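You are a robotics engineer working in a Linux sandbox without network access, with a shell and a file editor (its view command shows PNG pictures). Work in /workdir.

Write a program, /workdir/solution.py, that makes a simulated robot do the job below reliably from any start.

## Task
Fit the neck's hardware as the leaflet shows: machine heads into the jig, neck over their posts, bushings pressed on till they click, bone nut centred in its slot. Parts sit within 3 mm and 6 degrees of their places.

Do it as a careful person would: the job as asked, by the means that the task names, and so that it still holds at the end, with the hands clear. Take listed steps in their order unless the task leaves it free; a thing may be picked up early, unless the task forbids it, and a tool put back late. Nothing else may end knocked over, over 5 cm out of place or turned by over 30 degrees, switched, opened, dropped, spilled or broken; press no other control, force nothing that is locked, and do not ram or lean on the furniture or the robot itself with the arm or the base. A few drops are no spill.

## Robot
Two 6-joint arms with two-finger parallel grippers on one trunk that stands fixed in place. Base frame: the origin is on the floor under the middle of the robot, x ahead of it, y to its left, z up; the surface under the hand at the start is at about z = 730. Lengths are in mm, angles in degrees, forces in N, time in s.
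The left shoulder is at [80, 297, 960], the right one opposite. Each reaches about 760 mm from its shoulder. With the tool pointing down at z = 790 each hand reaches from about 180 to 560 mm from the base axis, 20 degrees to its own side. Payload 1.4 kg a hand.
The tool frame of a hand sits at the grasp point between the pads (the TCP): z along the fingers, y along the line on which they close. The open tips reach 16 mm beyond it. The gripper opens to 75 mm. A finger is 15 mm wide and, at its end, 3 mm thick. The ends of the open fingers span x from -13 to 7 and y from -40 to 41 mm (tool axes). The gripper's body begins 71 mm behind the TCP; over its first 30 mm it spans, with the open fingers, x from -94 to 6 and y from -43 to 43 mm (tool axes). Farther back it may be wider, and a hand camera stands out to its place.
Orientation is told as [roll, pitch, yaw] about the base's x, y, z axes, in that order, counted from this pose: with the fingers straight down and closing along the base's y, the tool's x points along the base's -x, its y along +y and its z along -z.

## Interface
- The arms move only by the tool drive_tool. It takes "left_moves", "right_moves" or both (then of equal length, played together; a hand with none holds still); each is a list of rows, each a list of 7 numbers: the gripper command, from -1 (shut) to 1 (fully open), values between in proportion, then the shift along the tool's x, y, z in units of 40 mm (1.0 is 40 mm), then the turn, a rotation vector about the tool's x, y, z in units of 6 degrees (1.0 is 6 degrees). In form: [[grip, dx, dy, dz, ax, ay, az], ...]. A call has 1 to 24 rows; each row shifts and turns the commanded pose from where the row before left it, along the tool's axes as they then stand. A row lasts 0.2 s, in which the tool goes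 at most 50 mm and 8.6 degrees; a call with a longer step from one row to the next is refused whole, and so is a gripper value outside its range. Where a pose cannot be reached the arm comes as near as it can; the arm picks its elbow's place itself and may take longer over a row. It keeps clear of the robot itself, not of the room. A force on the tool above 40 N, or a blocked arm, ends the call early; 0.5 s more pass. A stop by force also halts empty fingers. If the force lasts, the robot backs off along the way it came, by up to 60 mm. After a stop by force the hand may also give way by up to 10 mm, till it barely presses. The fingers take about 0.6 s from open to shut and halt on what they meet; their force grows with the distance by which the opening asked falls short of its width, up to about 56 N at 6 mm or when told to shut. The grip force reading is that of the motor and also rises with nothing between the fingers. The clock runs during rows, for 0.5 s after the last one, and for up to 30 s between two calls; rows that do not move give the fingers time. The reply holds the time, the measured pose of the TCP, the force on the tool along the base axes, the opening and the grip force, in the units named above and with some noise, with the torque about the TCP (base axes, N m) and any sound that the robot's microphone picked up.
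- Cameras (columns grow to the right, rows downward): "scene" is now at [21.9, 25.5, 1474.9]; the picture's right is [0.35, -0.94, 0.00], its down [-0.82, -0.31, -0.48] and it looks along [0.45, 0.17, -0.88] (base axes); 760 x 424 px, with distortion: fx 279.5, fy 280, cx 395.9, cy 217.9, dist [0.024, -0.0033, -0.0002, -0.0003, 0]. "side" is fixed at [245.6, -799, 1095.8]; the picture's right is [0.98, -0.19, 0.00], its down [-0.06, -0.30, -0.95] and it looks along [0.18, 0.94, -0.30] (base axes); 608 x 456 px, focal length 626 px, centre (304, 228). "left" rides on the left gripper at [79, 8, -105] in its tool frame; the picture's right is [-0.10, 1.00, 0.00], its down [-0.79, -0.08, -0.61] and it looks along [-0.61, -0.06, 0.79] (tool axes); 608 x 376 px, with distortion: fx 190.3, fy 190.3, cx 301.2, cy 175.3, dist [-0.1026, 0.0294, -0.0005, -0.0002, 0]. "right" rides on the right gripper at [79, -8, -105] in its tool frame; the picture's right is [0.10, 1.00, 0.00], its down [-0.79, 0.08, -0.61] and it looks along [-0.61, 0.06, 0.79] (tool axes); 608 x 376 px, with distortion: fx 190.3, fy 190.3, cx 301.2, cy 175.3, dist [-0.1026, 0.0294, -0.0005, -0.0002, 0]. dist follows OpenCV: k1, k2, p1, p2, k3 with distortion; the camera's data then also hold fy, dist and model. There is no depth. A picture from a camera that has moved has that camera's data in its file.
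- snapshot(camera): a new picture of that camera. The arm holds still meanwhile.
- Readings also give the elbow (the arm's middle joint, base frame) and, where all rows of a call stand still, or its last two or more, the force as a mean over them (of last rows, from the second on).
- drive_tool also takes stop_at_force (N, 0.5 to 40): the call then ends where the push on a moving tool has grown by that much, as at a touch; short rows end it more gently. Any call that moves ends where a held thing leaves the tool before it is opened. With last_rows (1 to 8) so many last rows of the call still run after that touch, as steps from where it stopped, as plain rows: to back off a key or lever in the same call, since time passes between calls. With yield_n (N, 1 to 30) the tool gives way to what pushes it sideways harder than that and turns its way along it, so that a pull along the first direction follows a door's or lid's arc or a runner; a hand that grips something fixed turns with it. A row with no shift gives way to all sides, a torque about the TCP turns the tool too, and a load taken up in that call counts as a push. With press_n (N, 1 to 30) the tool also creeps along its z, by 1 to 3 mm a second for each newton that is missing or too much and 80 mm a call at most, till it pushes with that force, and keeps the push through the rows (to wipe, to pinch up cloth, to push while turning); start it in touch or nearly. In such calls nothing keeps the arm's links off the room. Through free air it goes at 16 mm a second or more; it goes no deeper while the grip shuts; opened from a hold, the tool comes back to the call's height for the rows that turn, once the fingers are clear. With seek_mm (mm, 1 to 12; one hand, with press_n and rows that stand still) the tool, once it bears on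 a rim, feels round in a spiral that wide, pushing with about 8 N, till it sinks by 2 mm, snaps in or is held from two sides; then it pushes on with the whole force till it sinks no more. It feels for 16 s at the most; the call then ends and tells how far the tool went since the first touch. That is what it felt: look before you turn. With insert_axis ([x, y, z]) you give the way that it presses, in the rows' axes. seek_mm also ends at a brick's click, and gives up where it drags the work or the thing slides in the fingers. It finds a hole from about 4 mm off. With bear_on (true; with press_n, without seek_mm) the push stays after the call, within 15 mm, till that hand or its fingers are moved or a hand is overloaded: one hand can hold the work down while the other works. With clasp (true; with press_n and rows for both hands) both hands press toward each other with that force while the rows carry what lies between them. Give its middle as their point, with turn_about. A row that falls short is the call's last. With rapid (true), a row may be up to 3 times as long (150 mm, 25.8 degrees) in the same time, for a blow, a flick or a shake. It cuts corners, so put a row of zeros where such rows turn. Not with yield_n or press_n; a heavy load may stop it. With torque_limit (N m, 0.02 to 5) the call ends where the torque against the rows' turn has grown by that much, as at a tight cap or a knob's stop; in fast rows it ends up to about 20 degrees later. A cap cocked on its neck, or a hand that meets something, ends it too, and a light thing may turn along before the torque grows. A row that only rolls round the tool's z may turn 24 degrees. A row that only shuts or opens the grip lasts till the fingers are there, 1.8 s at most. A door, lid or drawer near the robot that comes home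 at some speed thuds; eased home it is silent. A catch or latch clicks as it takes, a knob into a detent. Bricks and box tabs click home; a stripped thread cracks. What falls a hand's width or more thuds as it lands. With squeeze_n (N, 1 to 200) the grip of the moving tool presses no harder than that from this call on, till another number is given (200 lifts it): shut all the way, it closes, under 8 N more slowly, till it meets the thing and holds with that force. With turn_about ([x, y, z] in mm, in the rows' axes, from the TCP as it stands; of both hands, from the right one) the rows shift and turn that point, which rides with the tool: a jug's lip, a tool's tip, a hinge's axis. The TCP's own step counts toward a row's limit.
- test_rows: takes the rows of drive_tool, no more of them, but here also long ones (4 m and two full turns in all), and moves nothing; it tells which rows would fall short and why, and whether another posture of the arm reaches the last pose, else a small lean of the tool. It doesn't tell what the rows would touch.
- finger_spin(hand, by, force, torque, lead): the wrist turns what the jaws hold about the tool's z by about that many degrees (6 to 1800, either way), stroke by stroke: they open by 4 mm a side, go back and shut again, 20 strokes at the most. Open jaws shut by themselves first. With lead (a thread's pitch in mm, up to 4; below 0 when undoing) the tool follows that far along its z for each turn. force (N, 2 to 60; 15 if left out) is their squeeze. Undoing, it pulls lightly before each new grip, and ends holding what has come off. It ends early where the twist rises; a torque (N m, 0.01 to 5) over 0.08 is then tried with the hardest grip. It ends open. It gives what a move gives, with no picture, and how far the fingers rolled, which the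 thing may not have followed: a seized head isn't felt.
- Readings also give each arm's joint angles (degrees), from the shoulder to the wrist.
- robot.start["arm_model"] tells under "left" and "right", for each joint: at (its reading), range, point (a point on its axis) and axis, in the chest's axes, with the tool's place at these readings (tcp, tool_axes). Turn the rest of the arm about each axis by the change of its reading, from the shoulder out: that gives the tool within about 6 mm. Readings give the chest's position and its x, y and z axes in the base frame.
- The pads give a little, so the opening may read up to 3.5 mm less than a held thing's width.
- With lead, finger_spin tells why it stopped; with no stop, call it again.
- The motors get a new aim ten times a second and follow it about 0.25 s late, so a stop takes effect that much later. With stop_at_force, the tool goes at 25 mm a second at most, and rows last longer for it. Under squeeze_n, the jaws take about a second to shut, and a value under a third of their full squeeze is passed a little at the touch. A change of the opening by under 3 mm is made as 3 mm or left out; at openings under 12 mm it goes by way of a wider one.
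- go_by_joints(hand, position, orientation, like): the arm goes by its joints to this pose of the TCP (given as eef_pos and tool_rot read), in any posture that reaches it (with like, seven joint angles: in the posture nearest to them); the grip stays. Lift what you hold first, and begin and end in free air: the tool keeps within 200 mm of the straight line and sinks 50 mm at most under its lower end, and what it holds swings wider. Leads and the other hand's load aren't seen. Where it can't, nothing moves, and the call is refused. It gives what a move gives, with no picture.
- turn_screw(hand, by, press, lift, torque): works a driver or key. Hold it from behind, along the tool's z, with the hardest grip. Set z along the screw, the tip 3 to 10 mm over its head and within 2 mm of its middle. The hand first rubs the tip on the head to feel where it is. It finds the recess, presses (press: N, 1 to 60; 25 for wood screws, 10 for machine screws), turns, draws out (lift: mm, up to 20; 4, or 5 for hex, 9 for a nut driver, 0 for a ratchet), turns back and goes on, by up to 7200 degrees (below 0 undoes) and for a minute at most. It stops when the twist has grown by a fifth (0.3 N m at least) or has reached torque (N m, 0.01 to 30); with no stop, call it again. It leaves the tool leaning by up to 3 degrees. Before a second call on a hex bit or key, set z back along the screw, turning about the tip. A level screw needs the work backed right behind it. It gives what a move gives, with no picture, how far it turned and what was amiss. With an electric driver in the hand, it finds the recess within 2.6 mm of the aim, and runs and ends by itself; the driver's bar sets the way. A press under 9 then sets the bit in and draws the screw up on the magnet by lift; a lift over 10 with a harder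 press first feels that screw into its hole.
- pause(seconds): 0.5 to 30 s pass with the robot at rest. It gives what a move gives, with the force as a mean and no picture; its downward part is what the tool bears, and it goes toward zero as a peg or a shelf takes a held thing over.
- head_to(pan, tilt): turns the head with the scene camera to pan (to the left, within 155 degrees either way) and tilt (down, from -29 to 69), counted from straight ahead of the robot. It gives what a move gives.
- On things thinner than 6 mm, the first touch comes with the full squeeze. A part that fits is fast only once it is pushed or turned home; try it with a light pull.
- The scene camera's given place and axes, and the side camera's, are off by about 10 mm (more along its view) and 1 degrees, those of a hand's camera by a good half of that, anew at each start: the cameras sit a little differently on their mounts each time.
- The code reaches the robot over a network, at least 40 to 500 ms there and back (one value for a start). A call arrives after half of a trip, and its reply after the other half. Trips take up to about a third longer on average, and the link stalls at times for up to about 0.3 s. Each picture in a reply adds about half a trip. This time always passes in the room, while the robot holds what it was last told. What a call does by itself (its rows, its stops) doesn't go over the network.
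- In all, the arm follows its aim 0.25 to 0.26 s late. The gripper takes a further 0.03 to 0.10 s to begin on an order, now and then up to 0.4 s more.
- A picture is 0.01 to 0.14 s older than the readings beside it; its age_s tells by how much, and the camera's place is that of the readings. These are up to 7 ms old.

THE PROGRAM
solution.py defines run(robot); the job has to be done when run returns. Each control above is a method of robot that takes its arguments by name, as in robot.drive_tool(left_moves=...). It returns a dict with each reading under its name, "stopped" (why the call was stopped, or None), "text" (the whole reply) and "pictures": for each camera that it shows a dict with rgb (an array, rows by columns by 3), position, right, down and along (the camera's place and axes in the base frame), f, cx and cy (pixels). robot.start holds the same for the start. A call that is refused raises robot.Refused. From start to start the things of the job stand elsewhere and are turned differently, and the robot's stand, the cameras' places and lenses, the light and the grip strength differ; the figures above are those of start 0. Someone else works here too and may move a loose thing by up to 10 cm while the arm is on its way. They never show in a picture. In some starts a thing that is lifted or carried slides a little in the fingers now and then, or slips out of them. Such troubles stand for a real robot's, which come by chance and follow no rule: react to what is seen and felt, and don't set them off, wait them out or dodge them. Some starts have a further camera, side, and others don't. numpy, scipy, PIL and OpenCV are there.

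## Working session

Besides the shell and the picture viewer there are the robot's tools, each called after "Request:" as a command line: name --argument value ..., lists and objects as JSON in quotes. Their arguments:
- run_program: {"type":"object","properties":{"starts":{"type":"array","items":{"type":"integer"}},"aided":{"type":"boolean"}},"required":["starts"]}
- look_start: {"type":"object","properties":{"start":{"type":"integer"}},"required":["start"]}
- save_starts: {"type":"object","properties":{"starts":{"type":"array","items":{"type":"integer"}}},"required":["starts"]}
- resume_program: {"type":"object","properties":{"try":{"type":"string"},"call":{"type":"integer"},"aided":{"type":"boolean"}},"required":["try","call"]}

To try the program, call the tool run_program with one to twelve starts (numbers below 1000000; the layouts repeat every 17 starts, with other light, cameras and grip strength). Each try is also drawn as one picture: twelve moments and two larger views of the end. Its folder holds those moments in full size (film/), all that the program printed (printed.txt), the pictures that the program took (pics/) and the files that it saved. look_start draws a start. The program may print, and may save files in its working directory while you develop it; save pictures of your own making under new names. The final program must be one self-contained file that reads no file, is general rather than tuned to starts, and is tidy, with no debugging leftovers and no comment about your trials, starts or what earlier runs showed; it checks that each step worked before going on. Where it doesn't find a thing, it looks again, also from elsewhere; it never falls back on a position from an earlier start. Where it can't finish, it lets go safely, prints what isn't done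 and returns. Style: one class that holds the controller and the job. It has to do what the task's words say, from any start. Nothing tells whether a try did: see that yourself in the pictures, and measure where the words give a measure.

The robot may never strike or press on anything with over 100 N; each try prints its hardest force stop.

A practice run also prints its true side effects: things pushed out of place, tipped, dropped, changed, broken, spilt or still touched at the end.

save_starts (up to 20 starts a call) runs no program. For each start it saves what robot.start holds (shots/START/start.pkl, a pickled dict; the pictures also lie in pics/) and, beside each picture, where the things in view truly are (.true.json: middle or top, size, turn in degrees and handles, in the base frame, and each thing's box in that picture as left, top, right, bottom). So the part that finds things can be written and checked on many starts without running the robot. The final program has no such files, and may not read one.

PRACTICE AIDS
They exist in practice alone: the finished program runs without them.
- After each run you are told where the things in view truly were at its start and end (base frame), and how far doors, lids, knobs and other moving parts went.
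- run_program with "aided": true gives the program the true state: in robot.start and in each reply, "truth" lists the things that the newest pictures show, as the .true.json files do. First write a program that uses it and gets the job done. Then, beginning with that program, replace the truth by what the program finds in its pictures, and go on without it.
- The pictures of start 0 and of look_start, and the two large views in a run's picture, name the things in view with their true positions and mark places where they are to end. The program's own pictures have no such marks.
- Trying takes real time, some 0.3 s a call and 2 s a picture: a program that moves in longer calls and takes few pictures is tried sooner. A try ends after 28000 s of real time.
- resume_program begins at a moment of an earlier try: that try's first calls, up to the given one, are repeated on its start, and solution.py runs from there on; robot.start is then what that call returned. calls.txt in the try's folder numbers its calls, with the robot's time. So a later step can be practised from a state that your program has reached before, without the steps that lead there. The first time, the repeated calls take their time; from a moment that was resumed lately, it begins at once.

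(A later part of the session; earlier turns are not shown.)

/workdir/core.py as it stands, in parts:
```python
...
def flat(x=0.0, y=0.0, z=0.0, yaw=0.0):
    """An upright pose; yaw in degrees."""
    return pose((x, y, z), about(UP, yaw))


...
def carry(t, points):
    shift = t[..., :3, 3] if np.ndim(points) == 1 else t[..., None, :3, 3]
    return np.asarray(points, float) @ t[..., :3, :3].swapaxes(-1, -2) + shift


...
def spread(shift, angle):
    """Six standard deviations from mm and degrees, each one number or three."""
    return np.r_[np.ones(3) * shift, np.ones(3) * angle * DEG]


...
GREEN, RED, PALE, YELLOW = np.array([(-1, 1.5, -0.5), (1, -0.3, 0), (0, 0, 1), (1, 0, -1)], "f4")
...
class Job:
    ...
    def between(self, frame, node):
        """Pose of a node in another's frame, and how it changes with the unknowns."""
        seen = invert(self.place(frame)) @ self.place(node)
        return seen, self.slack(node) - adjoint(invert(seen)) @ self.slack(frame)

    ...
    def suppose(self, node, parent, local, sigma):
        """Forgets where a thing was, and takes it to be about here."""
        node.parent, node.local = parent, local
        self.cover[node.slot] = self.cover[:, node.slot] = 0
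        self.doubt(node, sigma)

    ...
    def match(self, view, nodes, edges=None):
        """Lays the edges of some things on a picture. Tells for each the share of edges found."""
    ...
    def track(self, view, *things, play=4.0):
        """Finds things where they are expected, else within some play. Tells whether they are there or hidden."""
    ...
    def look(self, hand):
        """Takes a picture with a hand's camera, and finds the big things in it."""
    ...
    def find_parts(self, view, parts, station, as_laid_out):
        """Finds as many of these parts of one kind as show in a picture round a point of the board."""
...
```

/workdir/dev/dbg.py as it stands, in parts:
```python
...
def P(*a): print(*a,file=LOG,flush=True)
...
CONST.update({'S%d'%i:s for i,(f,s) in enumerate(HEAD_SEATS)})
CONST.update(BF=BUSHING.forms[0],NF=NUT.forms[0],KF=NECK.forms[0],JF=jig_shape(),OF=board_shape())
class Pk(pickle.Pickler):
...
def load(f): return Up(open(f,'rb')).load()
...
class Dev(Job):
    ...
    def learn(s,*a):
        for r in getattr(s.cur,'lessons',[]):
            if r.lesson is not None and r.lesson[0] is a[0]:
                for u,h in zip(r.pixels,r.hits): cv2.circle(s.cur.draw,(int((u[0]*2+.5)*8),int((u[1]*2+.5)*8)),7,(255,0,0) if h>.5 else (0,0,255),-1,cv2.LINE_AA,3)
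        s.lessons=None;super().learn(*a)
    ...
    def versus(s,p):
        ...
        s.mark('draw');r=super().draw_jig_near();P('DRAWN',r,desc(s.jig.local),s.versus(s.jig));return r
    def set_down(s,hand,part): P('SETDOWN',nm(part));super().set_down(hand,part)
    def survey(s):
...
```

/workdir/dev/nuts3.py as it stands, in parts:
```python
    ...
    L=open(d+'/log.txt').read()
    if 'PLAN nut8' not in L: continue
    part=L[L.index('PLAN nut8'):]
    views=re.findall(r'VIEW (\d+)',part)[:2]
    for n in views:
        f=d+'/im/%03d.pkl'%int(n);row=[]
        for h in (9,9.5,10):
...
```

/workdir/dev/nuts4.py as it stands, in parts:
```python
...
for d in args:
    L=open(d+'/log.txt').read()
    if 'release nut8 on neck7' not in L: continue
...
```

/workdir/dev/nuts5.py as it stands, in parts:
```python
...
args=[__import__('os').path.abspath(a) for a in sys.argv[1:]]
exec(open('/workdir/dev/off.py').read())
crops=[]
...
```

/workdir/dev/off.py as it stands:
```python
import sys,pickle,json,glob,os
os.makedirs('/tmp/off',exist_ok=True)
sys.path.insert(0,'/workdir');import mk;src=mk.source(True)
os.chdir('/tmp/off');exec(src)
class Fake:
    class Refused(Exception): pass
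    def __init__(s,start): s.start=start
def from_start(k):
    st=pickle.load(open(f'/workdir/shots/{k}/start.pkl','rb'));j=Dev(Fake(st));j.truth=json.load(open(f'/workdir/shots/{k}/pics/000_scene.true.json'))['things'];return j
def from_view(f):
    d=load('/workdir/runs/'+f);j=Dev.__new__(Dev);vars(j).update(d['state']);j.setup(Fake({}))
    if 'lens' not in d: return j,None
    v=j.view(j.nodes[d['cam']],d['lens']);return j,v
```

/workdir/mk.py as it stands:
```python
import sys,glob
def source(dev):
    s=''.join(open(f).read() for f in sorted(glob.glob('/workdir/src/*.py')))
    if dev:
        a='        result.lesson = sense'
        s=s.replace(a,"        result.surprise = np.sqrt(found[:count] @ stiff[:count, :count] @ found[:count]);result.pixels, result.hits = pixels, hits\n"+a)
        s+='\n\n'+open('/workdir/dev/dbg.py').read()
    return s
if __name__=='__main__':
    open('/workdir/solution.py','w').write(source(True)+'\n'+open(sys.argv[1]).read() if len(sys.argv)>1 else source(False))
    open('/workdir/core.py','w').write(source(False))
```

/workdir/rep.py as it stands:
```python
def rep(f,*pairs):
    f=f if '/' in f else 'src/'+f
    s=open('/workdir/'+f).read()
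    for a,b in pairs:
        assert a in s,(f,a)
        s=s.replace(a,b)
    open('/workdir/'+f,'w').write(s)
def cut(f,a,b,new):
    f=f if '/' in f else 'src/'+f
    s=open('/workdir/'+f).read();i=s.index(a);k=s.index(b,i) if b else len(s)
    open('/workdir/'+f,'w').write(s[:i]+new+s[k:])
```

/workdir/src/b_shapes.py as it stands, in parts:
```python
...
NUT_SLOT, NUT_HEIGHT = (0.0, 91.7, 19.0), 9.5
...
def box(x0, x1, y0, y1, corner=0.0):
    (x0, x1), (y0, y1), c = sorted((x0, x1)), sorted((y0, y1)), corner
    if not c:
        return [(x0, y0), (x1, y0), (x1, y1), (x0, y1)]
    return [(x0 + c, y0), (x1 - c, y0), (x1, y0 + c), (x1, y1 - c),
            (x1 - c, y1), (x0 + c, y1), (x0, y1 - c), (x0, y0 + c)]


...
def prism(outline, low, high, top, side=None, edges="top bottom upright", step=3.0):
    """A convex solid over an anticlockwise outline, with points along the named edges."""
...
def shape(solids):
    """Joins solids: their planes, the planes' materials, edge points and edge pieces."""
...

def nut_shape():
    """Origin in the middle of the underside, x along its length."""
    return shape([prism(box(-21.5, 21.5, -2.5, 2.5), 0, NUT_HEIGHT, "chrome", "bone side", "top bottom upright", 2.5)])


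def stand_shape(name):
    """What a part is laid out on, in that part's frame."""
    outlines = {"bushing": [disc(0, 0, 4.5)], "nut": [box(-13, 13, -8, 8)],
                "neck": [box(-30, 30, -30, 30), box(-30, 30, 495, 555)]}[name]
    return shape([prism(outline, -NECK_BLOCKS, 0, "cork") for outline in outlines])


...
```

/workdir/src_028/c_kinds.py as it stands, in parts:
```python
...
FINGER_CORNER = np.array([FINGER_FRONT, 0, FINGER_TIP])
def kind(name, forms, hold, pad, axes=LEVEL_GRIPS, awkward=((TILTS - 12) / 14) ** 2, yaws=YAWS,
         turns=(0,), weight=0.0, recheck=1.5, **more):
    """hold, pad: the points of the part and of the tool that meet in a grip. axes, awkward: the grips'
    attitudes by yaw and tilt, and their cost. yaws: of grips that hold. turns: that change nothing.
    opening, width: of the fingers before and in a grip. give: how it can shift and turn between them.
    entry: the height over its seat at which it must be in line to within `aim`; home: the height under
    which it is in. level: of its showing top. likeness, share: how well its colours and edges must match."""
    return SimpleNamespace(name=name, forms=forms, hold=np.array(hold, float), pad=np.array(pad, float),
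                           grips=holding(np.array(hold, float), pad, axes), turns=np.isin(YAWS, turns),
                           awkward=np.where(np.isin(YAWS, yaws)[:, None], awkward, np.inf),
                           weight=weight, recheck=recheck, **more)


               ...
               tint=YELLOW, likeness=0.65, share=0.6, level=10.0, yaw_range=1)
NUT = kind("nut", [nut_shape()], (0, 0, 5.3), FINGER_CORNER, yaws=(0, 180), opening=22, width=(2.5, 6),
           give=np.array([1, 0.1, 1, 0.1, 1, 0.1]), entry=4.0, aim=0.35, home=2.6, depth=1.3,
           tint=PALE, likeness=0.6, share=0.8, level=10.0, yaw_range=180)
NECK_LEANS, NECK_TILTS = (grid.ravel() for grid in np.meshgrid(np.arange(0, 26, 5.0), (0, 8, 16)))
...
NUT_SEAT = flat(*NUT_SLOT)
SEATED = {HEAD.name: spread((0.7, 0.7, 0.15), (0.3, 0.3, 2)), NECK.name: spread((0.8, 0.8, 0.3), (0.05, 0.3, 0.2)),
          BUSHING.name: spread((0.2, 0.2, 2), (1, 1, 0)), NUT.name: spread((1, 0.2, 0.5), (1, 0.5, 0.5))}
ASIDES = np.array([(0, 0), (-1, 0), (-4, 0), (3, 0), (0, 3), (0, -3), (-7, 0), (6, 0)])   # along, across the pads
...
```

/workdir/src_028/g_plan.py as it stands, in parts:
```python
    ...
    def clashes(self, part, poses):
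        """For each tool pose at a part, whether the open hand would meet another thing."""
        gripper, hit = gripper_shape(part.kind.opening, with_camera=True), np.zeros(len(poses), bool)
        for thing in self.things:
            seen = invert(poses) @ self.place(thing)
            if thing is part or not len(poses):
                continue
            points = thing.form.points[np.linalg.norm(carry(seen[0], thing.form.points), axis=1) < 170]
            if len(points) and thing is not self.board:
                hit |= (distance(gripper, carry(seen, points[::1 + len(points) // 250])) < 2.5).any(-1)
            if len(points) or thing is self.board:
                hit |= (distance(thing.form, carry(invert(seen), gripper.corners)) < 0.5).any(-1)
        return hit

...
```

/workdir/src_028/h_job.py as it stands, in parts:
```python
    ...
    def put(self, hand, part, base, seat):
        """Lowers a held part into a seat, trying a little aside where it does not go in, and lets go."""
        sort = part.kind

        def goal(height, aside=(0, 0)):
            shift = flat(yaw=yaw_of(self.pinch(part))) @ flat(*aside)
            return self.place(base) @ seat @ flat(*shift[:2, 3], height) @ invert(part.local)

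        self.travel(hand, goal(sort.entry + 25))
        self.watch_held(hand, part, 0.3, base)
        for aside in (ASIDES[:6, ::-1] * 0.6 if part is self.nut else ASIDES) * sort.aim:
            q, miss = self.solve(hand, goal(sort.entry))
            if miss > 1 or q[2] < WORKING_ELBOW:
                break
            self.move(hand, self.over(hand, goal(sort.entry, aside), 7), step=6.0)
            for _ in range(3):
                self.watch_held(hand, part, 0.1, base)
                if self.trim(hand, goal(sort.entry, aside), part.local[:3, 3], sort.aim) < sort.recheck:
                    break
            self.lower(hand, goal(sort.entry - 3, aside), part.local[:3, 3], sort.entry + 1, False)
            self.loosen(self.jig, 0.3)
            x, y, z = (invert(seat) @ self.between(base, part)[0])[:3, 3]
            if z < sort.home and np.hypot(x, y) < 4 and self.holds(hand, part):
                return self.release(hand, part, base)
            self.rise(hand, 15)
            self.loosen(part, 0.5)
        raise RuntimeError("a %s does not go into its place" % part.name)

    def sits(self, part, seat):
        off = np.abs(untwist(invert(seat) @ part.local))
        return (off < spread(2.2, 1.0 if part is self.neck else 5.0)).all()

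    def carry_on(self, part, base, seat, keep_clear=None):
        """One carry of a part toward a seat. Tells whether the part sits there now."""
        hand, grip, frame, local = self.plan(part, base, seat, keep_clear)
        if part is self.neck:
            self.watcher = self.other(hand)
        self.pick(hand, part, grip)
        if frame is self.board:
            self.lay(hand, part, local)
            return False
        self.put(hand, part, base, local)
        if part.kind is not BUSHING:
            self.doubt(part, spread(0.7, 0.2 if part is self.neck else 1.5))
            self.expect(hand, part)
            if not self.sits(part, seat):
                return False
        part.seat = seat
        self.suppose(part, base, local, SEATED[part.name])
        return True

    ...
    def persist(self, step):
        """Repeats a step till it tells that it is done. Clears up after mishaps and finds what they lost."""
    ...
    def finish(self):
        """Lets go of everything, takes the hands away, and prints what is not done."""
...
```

```bash
cd /workdir; python - <<'E'
from rep import *
rep('src/c_kinds.py',('likeness=0.6, share=0.8, level=10.0, yaw_range=180)','likeness=0.6, share=0.75, level=NUT_HEIGHT, yaw_range=180)'))
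E
cat > dev/nuts6.py <<'E'
import sys
args=[__import__('os').path.abspath(a) for a in sys.argv[1:]]
exec(open('/workdir/dev/off.py').read())
import re
for d in args:
    L=open(d+'/log.txt').read()
    if 'PLAN nut8' not in L: continue
    out=[]
    for n in re.findall(r'VIEW (\d+)',L[L.index('SEARCH'):L.index('FOUND')]):
        j,v=from_view((d+'/im/%03d.pkl'%int(n)).split('runs/')[1])
        j.track(v,j.board,j.jig,j.neck)
        st=carry(j.between(j.board,v.camera.parent)[0],(0,0,120))
        j.nut.found=False;k=len(getattr(v,'lessons',[]));sh=[]
        m=j.match
        def mm(*a,**kw):
            r=m(*a,**kw);sh.append((round(float(r.share[0]),2),int(j.nut.local[0,3]),int(j.nut.local[1,3])));return r
        j.match=mm
        j.find_parts(v,[j.nut],(st[0],st[1],0),True)
        if sh: out.append((sh[-1:] if j.nut.found else sh,j.nut.found))
    picks=[]
    for part in L.split('PLAN nut8')[1:]:
      for n in re.findall(r'VIEW (\d+)',part)[:2]:
        j,v=from_view((d+'/im/%03d.pkl'%int(n)).split('runs/')[1])
        j.track(v,j.board,j.jig,j.neck);r=j.match(v,[j.nut]);j.track(v,j.nut)
        picks.append((round(float(r.share[0]),2),j.versus(j.nut)[4:20]))
    print(d[-11:],out,picks)
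E
python dev/nuts6.py runs/028_* runs/027_start3*
```

```text
028_start46 [([(0.89, -21, 120)], True)] [(1.0, '[-0.1  0.   0. ]'), (0.97, '[-0.1  0.1  0. ]')]
028_start47 [([(0.95, -20, 121)], True)] [(1.0, '[-0.4  0.2  0. ]'), (1.0, '[-0.4  0.2  0. ]'), (0.86, '[0.1 1.  0. ] tr'), (0.69, '[0.  0.6 0. ] tr')]
028_start48 [([(0.94, -21, 120)], True)] [(0.99, '[-0.4  0.1  0. ]'), (1.0, '[-0.5  0.1  0. ]'), (0.82, '[ 0.7 -0.5  0. ]'), (0.81, '[ 0.6 -0.7  0. ]')]
028_start49 [([(0.78, -22, 120)], True)] [(1.0, '[-0.3 -0.1  0. ]'), (0.95, '[-0.3 -0.1  0. ]')]
028_start50 [([(0.94, -21, 121)], True)] [(1.0, '[-0.3  0.1  0. ]'), (1.0, '[-0.4  0.1  0. ]'), (0.84, '[-0.5  0.3  0. ]'), (0.89, '[-0.7  0.1  0. ]')]
028_start51 [([(0.94, -21, 120)], True)] [(1.0, '[-0.2  0.   0. ]'), (1.0, '[-0.2  0.   0. ]')]
028_start52 [([(0.94, -21, 120)], True)] [(1.0, '[-0.2  0.   0. ]'), (0.83, '[-0.3  0.   0. ]')]
028_start53 [([(0.94, -20, 120)], True)] [(1.0, '[-0.4  0.1  0. ]'), (0.98, '[-0.5  0.1  0. ]')]
028_start54 [([(0.55, -12, -212)], np.False_), ([(0.75, -20, 119)], True)] [(1.0, '[-0.4  0.1  0. ]'), (0.96, '[-0.4  0.1  0. ]')]
028_start55 [([(0.95, -21, 120)], True)] [(1.0, '[-0.2  0.   0. ]'), (0.84, '[-0.2  0.   0. ]')]
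028_start58 [([(0.77, -21, 120)], True)] [(1.0, '[-0.2 -0.   0. ]'), (0.86, '[-0.2 -0.   0. ]')]
028_start59 [([(0.76, -21, 121)], True)] [(1.0, '[-0.3 -0.2  0. ]'), (0.94, '[-0.4 -0.2  0. ]')]
027_start34 [([(0.94, -20, 121)], True)] [(1.0, '[-0. -0.  0.] tr'), (1.0, '[-0.1 -0.   0. ]')]
027_start35 [([(0.93, -20, 120)], True)] [(1.0, '[-0.2  0.1  0. ]'), (0.94, '[-0.2  0.1  0. ]')]
027_start36 [([(0.92, -21, 121)], True)] [(1.0, '[-0.4 -0.   0. ]'), (0.85, '[-0.4  0.   0. ]')]
027_start37 [([(0.58, -13, -214), (0.53, -13, -215)], np.False_), ([(0.76, -20, 121)], True)] [(1.0, '[-0.4  0.1  0. ]'), (1.0, '[-0.5  0.1  0. ]'), (1.0, '[-0.9 -0.4  1.1]'), (0.9, '[-1.3 -0.3  1.2]')]
027_start38 [([(0.95, -20, 120)], True)] [(1.0, '[-0.2 -0.2  0. ]'), (0.9, '[-0.3 -0.1  0. ]')]
027_start39 [([(0.94, -21, 120)], True)] [(0.98, '[-0.2 -0.1  0. ]'), (1.0, '[-0.2 -0.1  0. ]'), (0.84, '[-0.5  0.8  0. ]'), (0.83, '[-0.7  0.6  0. ]')]
```

```bash
cd /workdir; python - <<'E'
from rep import *
cut('src/b_shapes.py','def nut_shape():','def stand_shape','''def nut_shape(side, edges):
    """Origin in the middle of the underside, x along its length."""
    return shape([prism(box(-21.5, 21.5, -2.5, 2.5), 0, NUT_HEIGHT, "chrome", side, edges, 2.5)])


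''')
rep('src/c_kinds.py',
('turns=(0,), weight=0.0, recheck=1.5, **more):','turns=(0,), weight=0.0, recheck=1.5, overrun=4.0, **more):'),
('''    which it is in. level: of its showing top. likeness, share: how well its colours and edges must match."""''',
 '''    which it is in; overrun: how far beyond its seat it is sent. level: of its showing top.
    likeness, share: how well its colours and edges must match."""'''),
('weight=weight, recheck=recheck, **more)','weight=weight, recheck=recheck, overrun=overrun, **more)'),
('''NUT = kind("nut", [nut_shape()], (0, 0, 5.3), FINGER_CORNER, yaws=(0, 180), opening=22, width=(2.5, 6),
           give=np.array([1, 0.1, 1, 0.1, 1, 0.1]), entry=4.0, aim=0.35, home=2.6, depth=1.3,
           tint=PALE, likeness=0.6, share=0.75, level=NUT_HEIGHT, yaw_range=180)''',
'''NUT = kind("nut", [nut_shape("mirror", "top")], (0, 0, 5.3), FINGER_CORNER, yaws=(0, 180), opening=22, width=(2.5, 6),
           give=np.array([1, 0.1, 1, 0.1, 1, 0.1]), entry=5.0, aim=0.35, home=3.8, overrun=0.5, depth=1.3,
           tint=PALE, likeness=0.6, share=0.8, level=NUT_HEIGHT, yaw_range=180)
NUT_IN_SLOT, NUT_PLAY = nut_shape("bone side", "top bottom upright"), 1.5'''),
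('NUT.name: spread((1, 0.2, 0.5), (1, 0.5, 0.5))','NUT.name: spread((1, 0.2, 0.1), (0.5, 0.2, 0.5))'))
rep('src/h_job.py',
('part.local[:3, 3], sort.entry + 1, False)','part.local[:3, 3], sort.entry - 3 + sort.overrun, False)'),
('''    def carry_on(self, part''','''    def nut_is_centred(self, hand):
        """Finds by its ends where the nut stands along its slot."""
        def tried(x):
            self.suppose(self.nut, self.neck, flat(x) @ NUT_SEAT, SEATED[NUT.name])
            return self.match(view, [self.nut])

        view, self.nut.form = self.look(hand), NUT_IN_SLOT
        result = tried(max(range(-8, 9, 2), key=lambda x: tried(x).share[0]))
        self.nut.form, self.nut.found = NUT.forms[0], result.share[0] > 0.6
        if self.nut.found:
            self.learn(*result.lesson)
        return self.nut.found and abs(self.nut.local[0, 3]) < NUT_PLAY

    def carry_on(self, part'''),
('''            if not self.sits(part, seat):
                return False''','''            if not self.sits(part, seat) or part is self.nut and not self.nut_is_centred(hand):
                return False'''))
rep('dev/dbg.py',("    def set_down(s,hand,part):","""    def nut_is_centred(s,hand):
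        a=s.nut.local[:3,3].round(1);r=super().nut_is_centred(hand);T=s.truth or [];true=np.nan
        b=[t['centre'][:2] for t in T if 'bushing' in t['name']]
        if len(b)==6:
            n,k=([t['centre'][:2] for t in T if key in t['name']][0] for key in('nut','neck'))
            m=np.mean(b,0);w=np.array(k)-m;w/=np.linalg.norm(w);true=(np.array(n)-m)@[w[1],-w[0]]
        P('GAUGE',r,a,s.nut.local[:3,3].round(1),'true %.1f'%true);return r
    def set_down(s,hand,part):"""),("CONST.update(BF=","CONST.update(NS=NUT_IN_SLOT,BF="))
E
for d in runs/027_start{35,37} runs/028_start{46,47,55,58}; do echo $d $(grep -B1 'PLAN nut8' $d/log.txt | grep MARK | tail -1); done
cat > dev/n1.py <<'E'
RESUME='028_start58/im/c999.pkl'
MAXSEARCH=6
MAXTROUBLE=6
def script(j):
    for _ in range(5):
        j.nut.seat=None
        j.persist(lambda: j.carry_on(j.nut, j.neck, NUT_SEAT))
    j.finish();P('FINISHED')
E
cat dev/y3.py
```

```text
runs/027_start35 MARK carry call=541 t=1039.5
runs/027_start37 MARK carry call=564 t=1195.2
runs/028_start46 MARK carry call=464 t=803.2
runs/028_start47 MARK carry call=562 t=1158.2
runs/028_start55 MARK carry call=558 t=1174.7
runs/028_start58 MARK carry call=724 t=1394.4
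RESUME='022_start9/im/c216.pkl'
MAXTROUBLE=1
def script(j):
    j.troubles=0
    for b in j.bushings: j.suppose(b,j.board,flat(*b.local[:2,3],8),spread((1.5,1.5,.1),(.5,.5,0)))
    j.suppose(j.nut,j.board,flat(*j.nut.local[:2,3],8,yaw_of(j.nut.local)),spread((1.5,1.5,.1),(.5,.5,2)))
    j.work()
```

```bash
cd /workdir; python - <<'E'
from rep import *
rep('src/c_kinds.py',('(0, 0, 5.3), FINGER_CORNER','(0, 0, 6), FINGER_CORNER'))
rep('src/g_plan.py',('if thing is part or not len(poses):','if thing is part or thing is part.parent is self.neck or not len(poses):'))
E
sed -i "s#^RESUME=.*#RESUME='028_start58/im/c724.pkl'#" dev/n1.py; python mk.py dev/n1.py
```

```text
(no output)
```

Request:
resume_program --try "028_start58" --call 724 --aided true

```text
start 58: the program ran to its end; ended at 1802 s after 254 calls; force stops 0; side effects: none; picture: runs/030_start58/film.png
truly, at the start (base frame, mm): maple guitar neck middle [426.0, 197.0, 765.0], turned -90.0 degrees; treble machine head middle [498.0, 133.0, 757.0], turned 166.0 degrees; treble machine head middle [520.0, 76.0, 757.0], turned -95.0 degrees; treble machine head middle [537.0, 17.0, 757.0], turned -80.0 degrees; bass machine head middle [520.0, -30.0, 757.0], turned -86.0 degrees; bass machine head middle [447.0, -193.0, 748.0], turned -116.0 degrees; bass machine head middle [520.0, -137.0, 757.0], turned -88.0 degrees; bone string nut middle [523.0, 320.0, 752.0], turned -90.0 degrees; brass bushing middle [502.0, 262.0, 752.0], turned 90.0 degrees; brass bushing middle [502.0, 222.0, 752.0], turned 90.0 degrees; brass bushing middle [502.0, 182.0, 752.0], turned 90.0 degrees; brass bushing middle [544.0, 262.0, 752.0], turned 90.0 degrees; brass bushing middle [544.0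, 222.0, 752.0], turned 90.0 degrees; brass bushing middle [544.0, 182.0, 752.0], turned 90.0 degrees; green job board middle [544.0, 200.0, 741.0], turned -90.0 degrees; headstock jig middle [640.0, 206.0, 758.0], turned -90.0 degrees
truly, at the end (base frame, mm): maple guitar neck middle [616.0, 192.0, 777.0], turned -94.0 degrees; treble machine head middle [560.0, -84.0, 772.0], turned -92.0 degrees; treble machine head middle [565.0, -10.0, 772.0], turned -93.0 degrees; treble machine head middle [563.0, -47.0, 772.0], turned -93.0 degrees; bass machine head middle [634.0, -88.0, 772.0], turned -93.0 degrees; bass machine head middle [637.0, -52.0, 772.0], turned -93.0 degrees; bass machine head middle [639.0, -15.0, 772.0], turned -93.0 degrees; bone string nut middle [606.0, 45.0, 789.0], turned -94.0 degrees; brass bushing middle [579.0, -46.0, 778.0], turned 51.0 degrees; brass bushing middle [582.0, -9.0, 778.0], turned 80.0 degrees; brass bushing middle [621.0, -49.0, 778.0], turned 51.0 degrees; brass bushing middle [577.0, -83.0, 778.0], turned 48.0 degrees; brass bushing middle [619.0, -85.0, 778.0], turned 51.0 degrees; brass bushing middle [624.0, -12.0, 778.0], turned 81.0 degrees; green job board middle [544.0, 200.0, 741.0], turned -90.0 degrees; yellow power plug middle [643.0, -349.0, 736.0], turned 92.0 degrees
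```

```bash
cd /workdir; grep -E "PLAN|in hand|release|GAUGE|TROUBLE|trim|CRASH|GAVE|!!" runs/030_start58/log.txt | cut -c1-150
```

```text
PLAN nut8 [518.0 329.0 745.9 y0.2 l0.0] left from [513.6 329.0 768.4 y0 t35] to neck7 [599.0 54.2 805.1 y-4 t35] cpu 1.8
    trim 1.7 -> [-0.22 -0.54] yaw 0.11 2 kicks [1.4 1.5 1.2 1.1 1.9 1.2]
   in hand nut8 [ 0.43 -0.18 -0.08]
    trim 2.7 -> [0.22 0.11] yaw 0.18 6 kicks [0.7 1.3 1.2 1.5 1.7 1.2]
    trim 1.1 -> [-0.04 -0.25] yaw 0.21 6 kicks [0.8 1.6 1.2 1.5 1.7 1.2]
   release nut8 on neck7 [-0.1 92.3 19.9 y-0.2 l1.1] w 3.8
GAUGE True [-0.7 91.6 19.4] [-0.9 91.6 19. ] true -0.1
PLAN nut8 [603.4 53.9 782.6 y-3.6 l0.0] left from [599.1 54.1 805.1 y-4 t35] to neck7 [599.1 54.1 805.1 y-4 t35] cpu 1.4
    trim 2.1 -> [ 0.13 -0.41] yaw -0.07 4 kicks [1.  1.6 1.2 1.6 1.6 1.2]
   in hand nut8 [0.7  0.42 0.99]
    trim 0.9 -> [-0.08  0.4 ] yaw 0.01 1 kicks [1.  1.6 1.2 1.6 1.6 1.2]
   release nut8 on neck7 [0.3 91.8 21.4 y-0.0 l0.1] w 3.8
GAUGE True [-0.8 91.6 20.2] [ 0.1 91.6 19. ] true -0.4
PLAN nut8 [603.4 53.8 782.6 y-3.6 l0.0] left from [599.0 54.1 805.1 y-4 t35] to neck7 [599.0 54.1 805.1 y-4 t35] cpu 1.4
    trim 1.5 -> [-0.31  0.26] yaw 0.35 1 kicks [1.  1.5 1.2 1.6 1.6 1.2]
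   in hand nut8 [0.91 0.4  0.76]
    trim 1.1 -> [ 0.27 -0.12] yaw 0.00 3 kicks [1.2 1.6 1.2 1.6 1.6 1.2]
   release nut8 on neck7 [-0.5 91.9 20.6 y-0.0 l0.3] w 3.8
GAUGE True [-1.1 91.5 20.2] [-0.6 91.6 19. ] true -0.4
PLAN nut8 [603.4 53.8 782.7 y-3.6 l0.0] left from [599.1 54.0 805.1 y-4 t35] to neck7 [599.1 54.0 805.1 y-4 t35] cpu 1.5
    trim 0.7 -> [ 0.05 -0.92] yaw 0.24 0 kicks [1.2 1.6 1.2 1.6 1.6 1.2]
   in hand nut8 [-0.12  0.28  1.26]
    trim 2.4 -> [ 0.02 -0.1 ] yaw 0.13 4 kicks [1.2 1.5 1.2 2.5 1.6 1.2]
    trim 1.3 -> [-0.12  0.09] yaw 0.04 2 kicks [1.2 1.4 1.2 2.5 1.5 1.2]
   release nut8 on neck7 [-0.1 92.4 19.5 y0.0 l0.6] w 3.8
GAUGE True [-0.8 91.5 19.2] [-0.3 91.6 19. ] true -1.4
PLAN nut8 [603.4 53.9 782.7 y-3.6 l0.0] left from [599.0 54.1 805.1 y-4 t35] to neck7 [599.0 54.1 805.1 y-4 t35] cpu 1.7
    trim 1.2 -> [-0.06 -0.54] yaw 0.19 1 kicks [1.2 1.5 1.2 2.5 1.5 1.2]
   in hand nut8 [ 0.19 -0.26  1.01]
    trim 0.7 -> [-0.05  0.27] yaw -0.09 5 kicks [1.3 1.4 1.2 1.3 1.4 1.2]
   release nut8 on neck7 [1.4 91.6 21.4 y0.1 l0.6] w 3.8
GAUGE False [ 0.5 91.7 20.6] [ 2.5 91.6 19. ] true 2.6
PLAN nut8 [605.9 53.6 782.7 y-3.6 l0.1] left from [601.5 53.8 805.2 y-4 t35] to neck7 [599.1 54.1 805.2 y-4 t35] cpu 1.3
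    trim 1.3 -> [0.5  0.59] yaw -0.46 2 kicks [0.8 1.4 1.2 1.3 1.4 1.2]
   in hand nut8 [0.28 0.53 0.32]
    trim 0.4 -> [0.19 0.03] yaw 0.00 1 kicks [0.8 1.5 1.2 1.3 1.4 1.2]
   release nut8 on neck7 [0.3 90.4 22.5 y-0.1 l0.4] w 3.8
PLAN nut8 [602.8 53.6 785.1 y-3.4 l1.2] left from [598.0 54.0 807.5 y-3 t36] to neck7 [599.1 54.0 805.2 y-4 t35] cpu 1.5
    trim 1.7 -> [-0.13 -0.05] yaw -0.27 3 kicks [0.9 1.7 1.2 1.5 1.4 1.2]
   in hand nut8 [-0.09  0.56  0.37]
    trim 1.3 -> [ 0.01 -0.04] yaw -0.07 6 kicks [1.4 1.6 1.2 1.5 1.3 1.2]
   release nut8 on neck7 [1.0 91.4 22.3 y0.1 l0.6] w 3.4
PLAN nut8 [603.9 53.7 785.4 y-2.9 l0.6] left from [599.3 53.8 807.8 y-3 t36] to neck7 [599.0 54.0 805.2 y-4 t35] cpu 1.4
    trim 1.1 -> [0.21 0.43] yaw 0.00 5 kicks [1.1 1.6 1.2 1.3 1.3 1.2]
    trim 0.8 -> [ 0.04 -0.42] yaw 0.08 2 kicks [1.1 1.6 1.2 1.4 1.3 1.2]
   in hand nut8 [-0.55  0.32 -0.81]
    trim 1.1 -> [0.02 0.36] yaw -0.21 2 kicks [1.1 1.6 1.2 1.3 1.3 1.2]
   release nut8 on neck7 [0.7 91.0 21.1 y0.2 l0.5] w 3.8
GAUGE False [ 0.9 91.6 21.2] [ 4.  91.6 19. ] true 3.7
PLAN nut8 [607.1 53.2 782.7 y-3.4 l0.1] left from [602.8 53.4 805.2 y-3 t35] to neck7 [598.8 53.9 805.2 y-4 t35] cpu 1.5
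    trim 2.9 -> [0.15 0.47] yaw -0.03 2 kicks [1.  1.6 1.2 1.1 1.3 1.2]
   in hand nut8 [0.81 0.71 0.87]
    trim 1.8 -> [-0.07 -0.07] yaw -0.17 2 kicks [1.  1.6 1.2 1.  1.1 1.2]
    trim 0.5 -> [0.27 0.02] yaw -0.07 2 kicks [1.  1.4 1.2 1.  1.2 1.2]
   release nut8 on neck7 [-0.3 92.1 19.1 y0.1 l0.4] w 3.8
GAUGE True [-0.6 91.4 19.2] [-0.8 91.5 19. ] true -0.4
```

```bash
cd /workdir; python - <<'E'
from rep import *
rep('src/h_job.py',
('''            if not self.sits(part, seat) or part is self.nut and not self.nut_is_centred(hand):''',
 '''            if not (self.nut_is_centred(hand) if part is self.nut else self.sits(part, seat)):'''),
('''        view, self.nut.form = self.look(hand), NUT_IN_SLOT
''','''        if abs(self.nut.local[1, 3] - NUT_SLOT[1]) > 2.5:
            return False
        view, self.nut.form = self.look(hand), NUT_IN_SLOT
'''))
E
sed -i "s#^RESUME=.*#RESUME='027_start35/im/c541.pkl'#" dev/n1.py; python mk.py dev/n1.py; python - <<'E'
import pickle
class U(pickle.Unpickler):
    def persistent_load(s,k): return k
print(list(U(open('/workdir/runs/027_start35/im/c541.pkl','rb')).load()['state']))
E
```

```text
['n', 'truth', 'calls', 'spent', 'reply', 'nodes', 'click_heard', 'cover', 'hands', 'head_camera', 'board', 'jig', 'neck', 'nut', 'heads', 'bushings', 'parts', 'stands', 'watcher', 'neck_rest', 'jig_rest', 'searches', 'bc']
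```

View /workdir/start0/pics/000_scene.png

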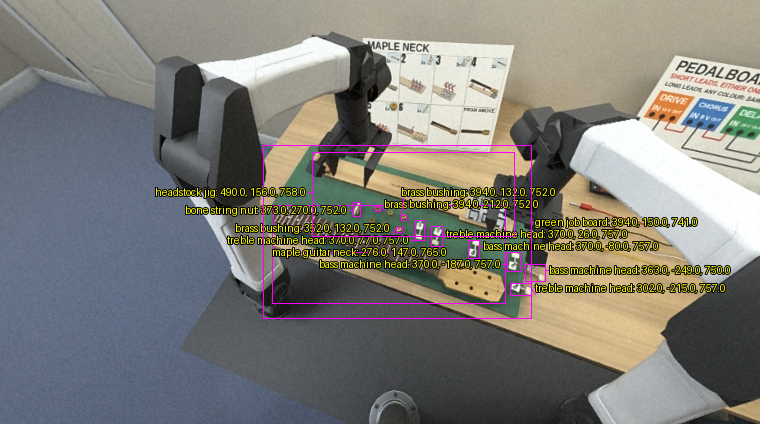

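Request:
resume_program --try "027_start35" --call 541 --aided true

```text
start 35: the program ran to its end; ended at 1341 s after 182 calls; force stops 0; side effects: none; picture: runs/031_start35/film.png
truly, at the start (base frame, mm): maple guitar neck middle [376.0, 147.0, 765.0], turned -90.0 degrees; treble machine head middle [487.0, 79.0, 757.0], turned -60.0 degrees; treble machine head middle [470.0, 26.0, 757.0], turned -95.0 degrees; treble machine head middle [470.0, -29.0, 757.0], turned -88.0 degrees; bass machine head middle [470.0, -80.0, 757.0], turned -86.0 degrees; bass machine head middle [470.0, -135.0, 757.0], turned -95.0 degrees; bass machine head middle [388.0, -233.0, 753.0], turned 150.0 degrees; bone string nut middle [473.0, 270.0, 752.0], turned -90.0 degrees; brass bushing middle [452.0, 212.0, 752.0], turned 90.0 degrees; brass bushing middle [452.0, 172.0, 752.0], turned 90.0 degrees; brass bushing middle [452.0, 132.0, 752.0], turned 90.0 degrees; brass bushing middle [494.0, 212.0, 752.0], turned 90.0 degrees; brass bushing middle [494.0, 172.0, 752.0], turned 90.0 degrees; brass bushing middle [494.0, 132.0, 752.0], turned 90.0 degrees; green job board middle [494.0, 150.0, 741.0], turned -90.0 degrees; yellow power plug middle [593.0, -399.0, 736.0], turned 92.0 degrees
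truly, at the end (base frame, mm): maple guitar neck middle [572.0, 145.0, 777.0], turned -92.0 degrees; treble machine head middle [523.0, -132.0, 772.0], turned -93.0 degrees; treble machine head middle [525.0, -96.0, 772.0], turned -92.0 degrees; treble machine head middle [527.0, -58.0, 772.0], turned -93.0 degrees; bass machine head middle [601.0, -62.0, 772.0], turned -92.0 degrees; bass machine head middle [599.0, -99.0, 772.0], turned -93.0 degrees; bass machine head middle [597.0, -136.0, 772.0], turned -92.0 degrees; bone string nut middle [565.0, -3.0, 789.0], turned -92.0 degrees; brass bushing middle [540.0, -131.0, 778.0], turned 22.0 degrees; brass bushing middle [543.0, -57.0, 778.0], turned 82.0 degrees; brass bushing middle [583.0, -96.0, 778.0], turned 79.0 degrees; brass bushing middle [541.0, -94.0, 778.0], turned 49.0 degrees; brass bushing middle [582.0, -133.0, 778.0], turned 40.0 degrees; brass bushing middle [585.0, -59.0, 778.0], turned 74.0 degrees; yellow power plug middle [593.0, -399.0, 736.0], turned 92.0 degrees; green job board middle [494.0, 150.0, 741.0], turned -90.0 degrees
truly, parts that move: mailer right front ear turns from 90 (shut) to 0 (open) degrees: -0 at the start, -0 to -0 on the way, -0 at the end
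```

```bash
cd /workdir; grep -E "in hand|release|GAUGE|TROUBLE|CRASH|GAVE|!!" runs/031_start35/log.txt | cut -c1-150; sed -i "s#^RESUME=.*#RESUME='028_start47/im/c562.pkl'#" dev/n1.py; python mk.py dev/n1.py
```

```text
   in hand nut8 [ 0.1   0.62 -0.85]
   release nut8 on neck7 [0.3 92.0 20.2 y0.2 l0.6] w 3.6
GAUGE True [-0.  91.8 19.8] [ 0.5 91.6 19. ] true 1.4
   in hand nut8 [ 0.24 -0.05  0.61]
   release nut8 on neck7 [0.3 91.4 19.6 y0.2 l0.7] w 3.6
GAUGE True [ 0.  91.8 19.2] [ 0.2 91.7 19. ] true 0.2
   in hand nut8 [0.85 0.29 0.65]
   release nut8 on neck7 [-0.8 91.8 19.2 y0.0 l0.6] w 3.6
GAUGE True [-0.9 91.8 19.2] [-0.3 91.7 19. ] true 0.2
   in hand nut8 [0.77 1.08 1.01]
   release nut8 on neck7 [0.4 90.9 19.9 y0.1 l0.8] w 3.6
GAUGE False [ 0.4 91.8 19.6] [ 1.6 91.6 19. ] true 1.1
   in hand nut8 [0.33 0.36 0.86]
   release nut8 on neck7 [1.1 91.1 19.7 y0.2 l0.9] w 3.6
GAUGE True [ 1.1 91.8 19.2] [ 0.4 91.7 19. ] true 1.0
   in hand nut8 [0.56 1.45 0.82]
   release nut8 on neck7 [-0.3 91.7 18.9 y-0.0 l0.3] w 3.6
GAUGE True [-0.6 91.3 18.8] [-0.4 91.6 19. ] true -1.0
```

Request:
resume_program --try "028_start47" --call 562 --aided true

```text
start 47: the program ran to its end; ended at 1460 s after 161 calls; force stops 0; side effects: none; picture: runs/032_start47/film.png
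truly, at the start (base frame, mm): maple guitar neck middle [376.0, 97.0, 765.0], turned -90.0 degrees; treble machine head middle [470.0, 27.0, 757.0], turned -86.0 degrees; treble machine head middle [470.0, -24.0, 757.0], turned -95.0 degrees; treble machine head middle [470.0, -79.0, 757.0], turned -88.0 degrees; bass machine head middle [470.0, -130.0, 757.0], turned -86.0 degrees; bass machine head middle [473.0, -196.0, 757.0], turned -128.0 degrees; bass machine head middle [394.0, -270.0, 757.0], turned 144.0 degrees; bone string nut middle [473.0, 220.0, 752.0], turned -90.0 degrees; brass bushing middle [452.0, 162.0, 752.0], turned 90.0 degrees; brass bushing middle [452.0, 122.0, 752.0], turned 90.0 degrees; brass bushing middle [452.0, 82.0, 752.0], turned 90.0 degrees; brass bushing middle [494.0, 162.0, 752.0], turned 90.0 degrees; brass bushing middle [494.0, 122.0, 752.0], turned 90.0 degrees; brass bushing middle [494.0, 82.0, 752.0], turned 90.0 degrees; green job board middle [494.0, 100.0, 741.0], turned -90.0 degrees; headstock jig middle [590.0, 106.0, 758.0], turned -90.0 degrees
truly, at the end (base frame, mm): maple guitar neck middle [591.0, 97.0, 777.0], turned -90.0 degrees; treble machine head middle [554.0, -145.0, 772.0], turned -90.0 degrees; treble machine head middle [554.0, -182.0, 772.0], turned -90.0 degrees; treble machine head middle [554.0, -108.0, 772.0], turned -90.0 degrees; bass machine head middle [628.0, -108.0, 772.0], turned -90.0 degrees; bass machine head middle [628.0, -145.0, 772.0], turned -90.0 degrees; bass machine head middle [628.0, -182.0, 772.0], turned -90.0 degrees; bone string nut middle [591.0, -50.0, 789.0], turned -90.0 degrees; brass bushing middle [570.0, -180.0, 778.0], turned 34.0 degrees; brass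 bushing middle [570.0, -106.0, 778.0], turned 60.0 degrees; brass bushing middle [612.0, -143.0, 778.0], turned 61.0 degrees; brass bushing middle [570.0, -143.0, 778.0], turned 46.0 degrees; brass bushing middle [612.0, -180.0, 778.0], turned 60.0 degrees; brass bushing middle [612.0, -106.0, 778.0], turned 55.0 degrees; yellow power plug middle [593.0, -449.0, 736.0], turned 92.0 degrees; white power plug middle [632.0, -414.0, 736.0], turned 91.0 degrees
```

```bash
cd /workdir; grep -E "in hand|release|GAUGE|TROUBLE|CRASH|GAVE|!!" runs/032_start47/log.txt | cut -c1-150
```

```text
   in hand nut8 [ 0.54  0.1  -0.17]
   release nut8 on neck7 [0.1 91.4 19.5 y0.1 l0.9] w 3.6
GAUGE True [-0.8 91.9 18.8] [-1.2 91.8 19. ] true -1.0
   in hand nut8 [ 0.78 -1.73  0.16]
   release nut8 on neck7 [1.7 91.5 18.9 y-0.0 l1.0] w 3.6
GAUGE True [ 1.6 91.5 19. ] [ 0.7 91.7 19. ] true 1.0
   in hand nut8 [-0.42 -0.41  0.48]
   release nut8 on neck7 [-0.5 91.7 19.7 y-0.1 l0.5] w 3.6
GAUGE True [-0.9 91.7 19.5] [-0.5 91.8 19. ] true -1.0
   in hand nut8 [ 0.24 -0.94  0.42]
   release nut8 on neck7 [0.1 92.2 19.9 y-0.2 l0.4] w 3.6
GAUGE True [-0.3 91.8 19.6] [ 0.  91.8 19. ] true 0.0
   in hand nut8 [0.4  0.52 0.24]
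   release nut8 on neck7 [-0.7 93.2 19.3 y0.2 l0.4] w 3.6
GAUGE True [-0.5 92.  19.4] [ 0.3 91.8 19. ] true 0.0
```

```bash
cd /workdir; for f in runs/02[0-8]_*/log.txt; do awk -v f=$(dirname $f | xargs basename) '/^PLAN/{p=$2; n++} /left the tool/{print f, "SLIP carry",n,p}' $f; done; echo; cat runs/02[6-8]_*/log.txt | grep ^TROUBLE | sed -E 's/ call.*//' | sort | uniq -c | sort -rn
```

```text
025_start0 SLIP carry 14 nut8
025_start0 SLIP carry 15 nut8
026_start25 SLIP carry 6 bass9
026_start26 SLIP carry 4 bass9
027_start40 SLIP carry 16 nut8
027_start44 SLIP carry 15 bush16
028_start55 SLIP carry 10 neck7

     19 TROUBLE a machine head is not where it was
     16 TROUBLE a bushing does not click
      4 TROUBLE a bushing is not to be found
      3 TROUBLE the left arm was stopped: None
      3 TROUBLE a bushing is not in the fingers as it should be
      2 TROUBLE the right arm was stopped: None
      1 TROUBLE the fingers do not get round a bushing
      1 TROUBLE a machine head does not go into its place
```

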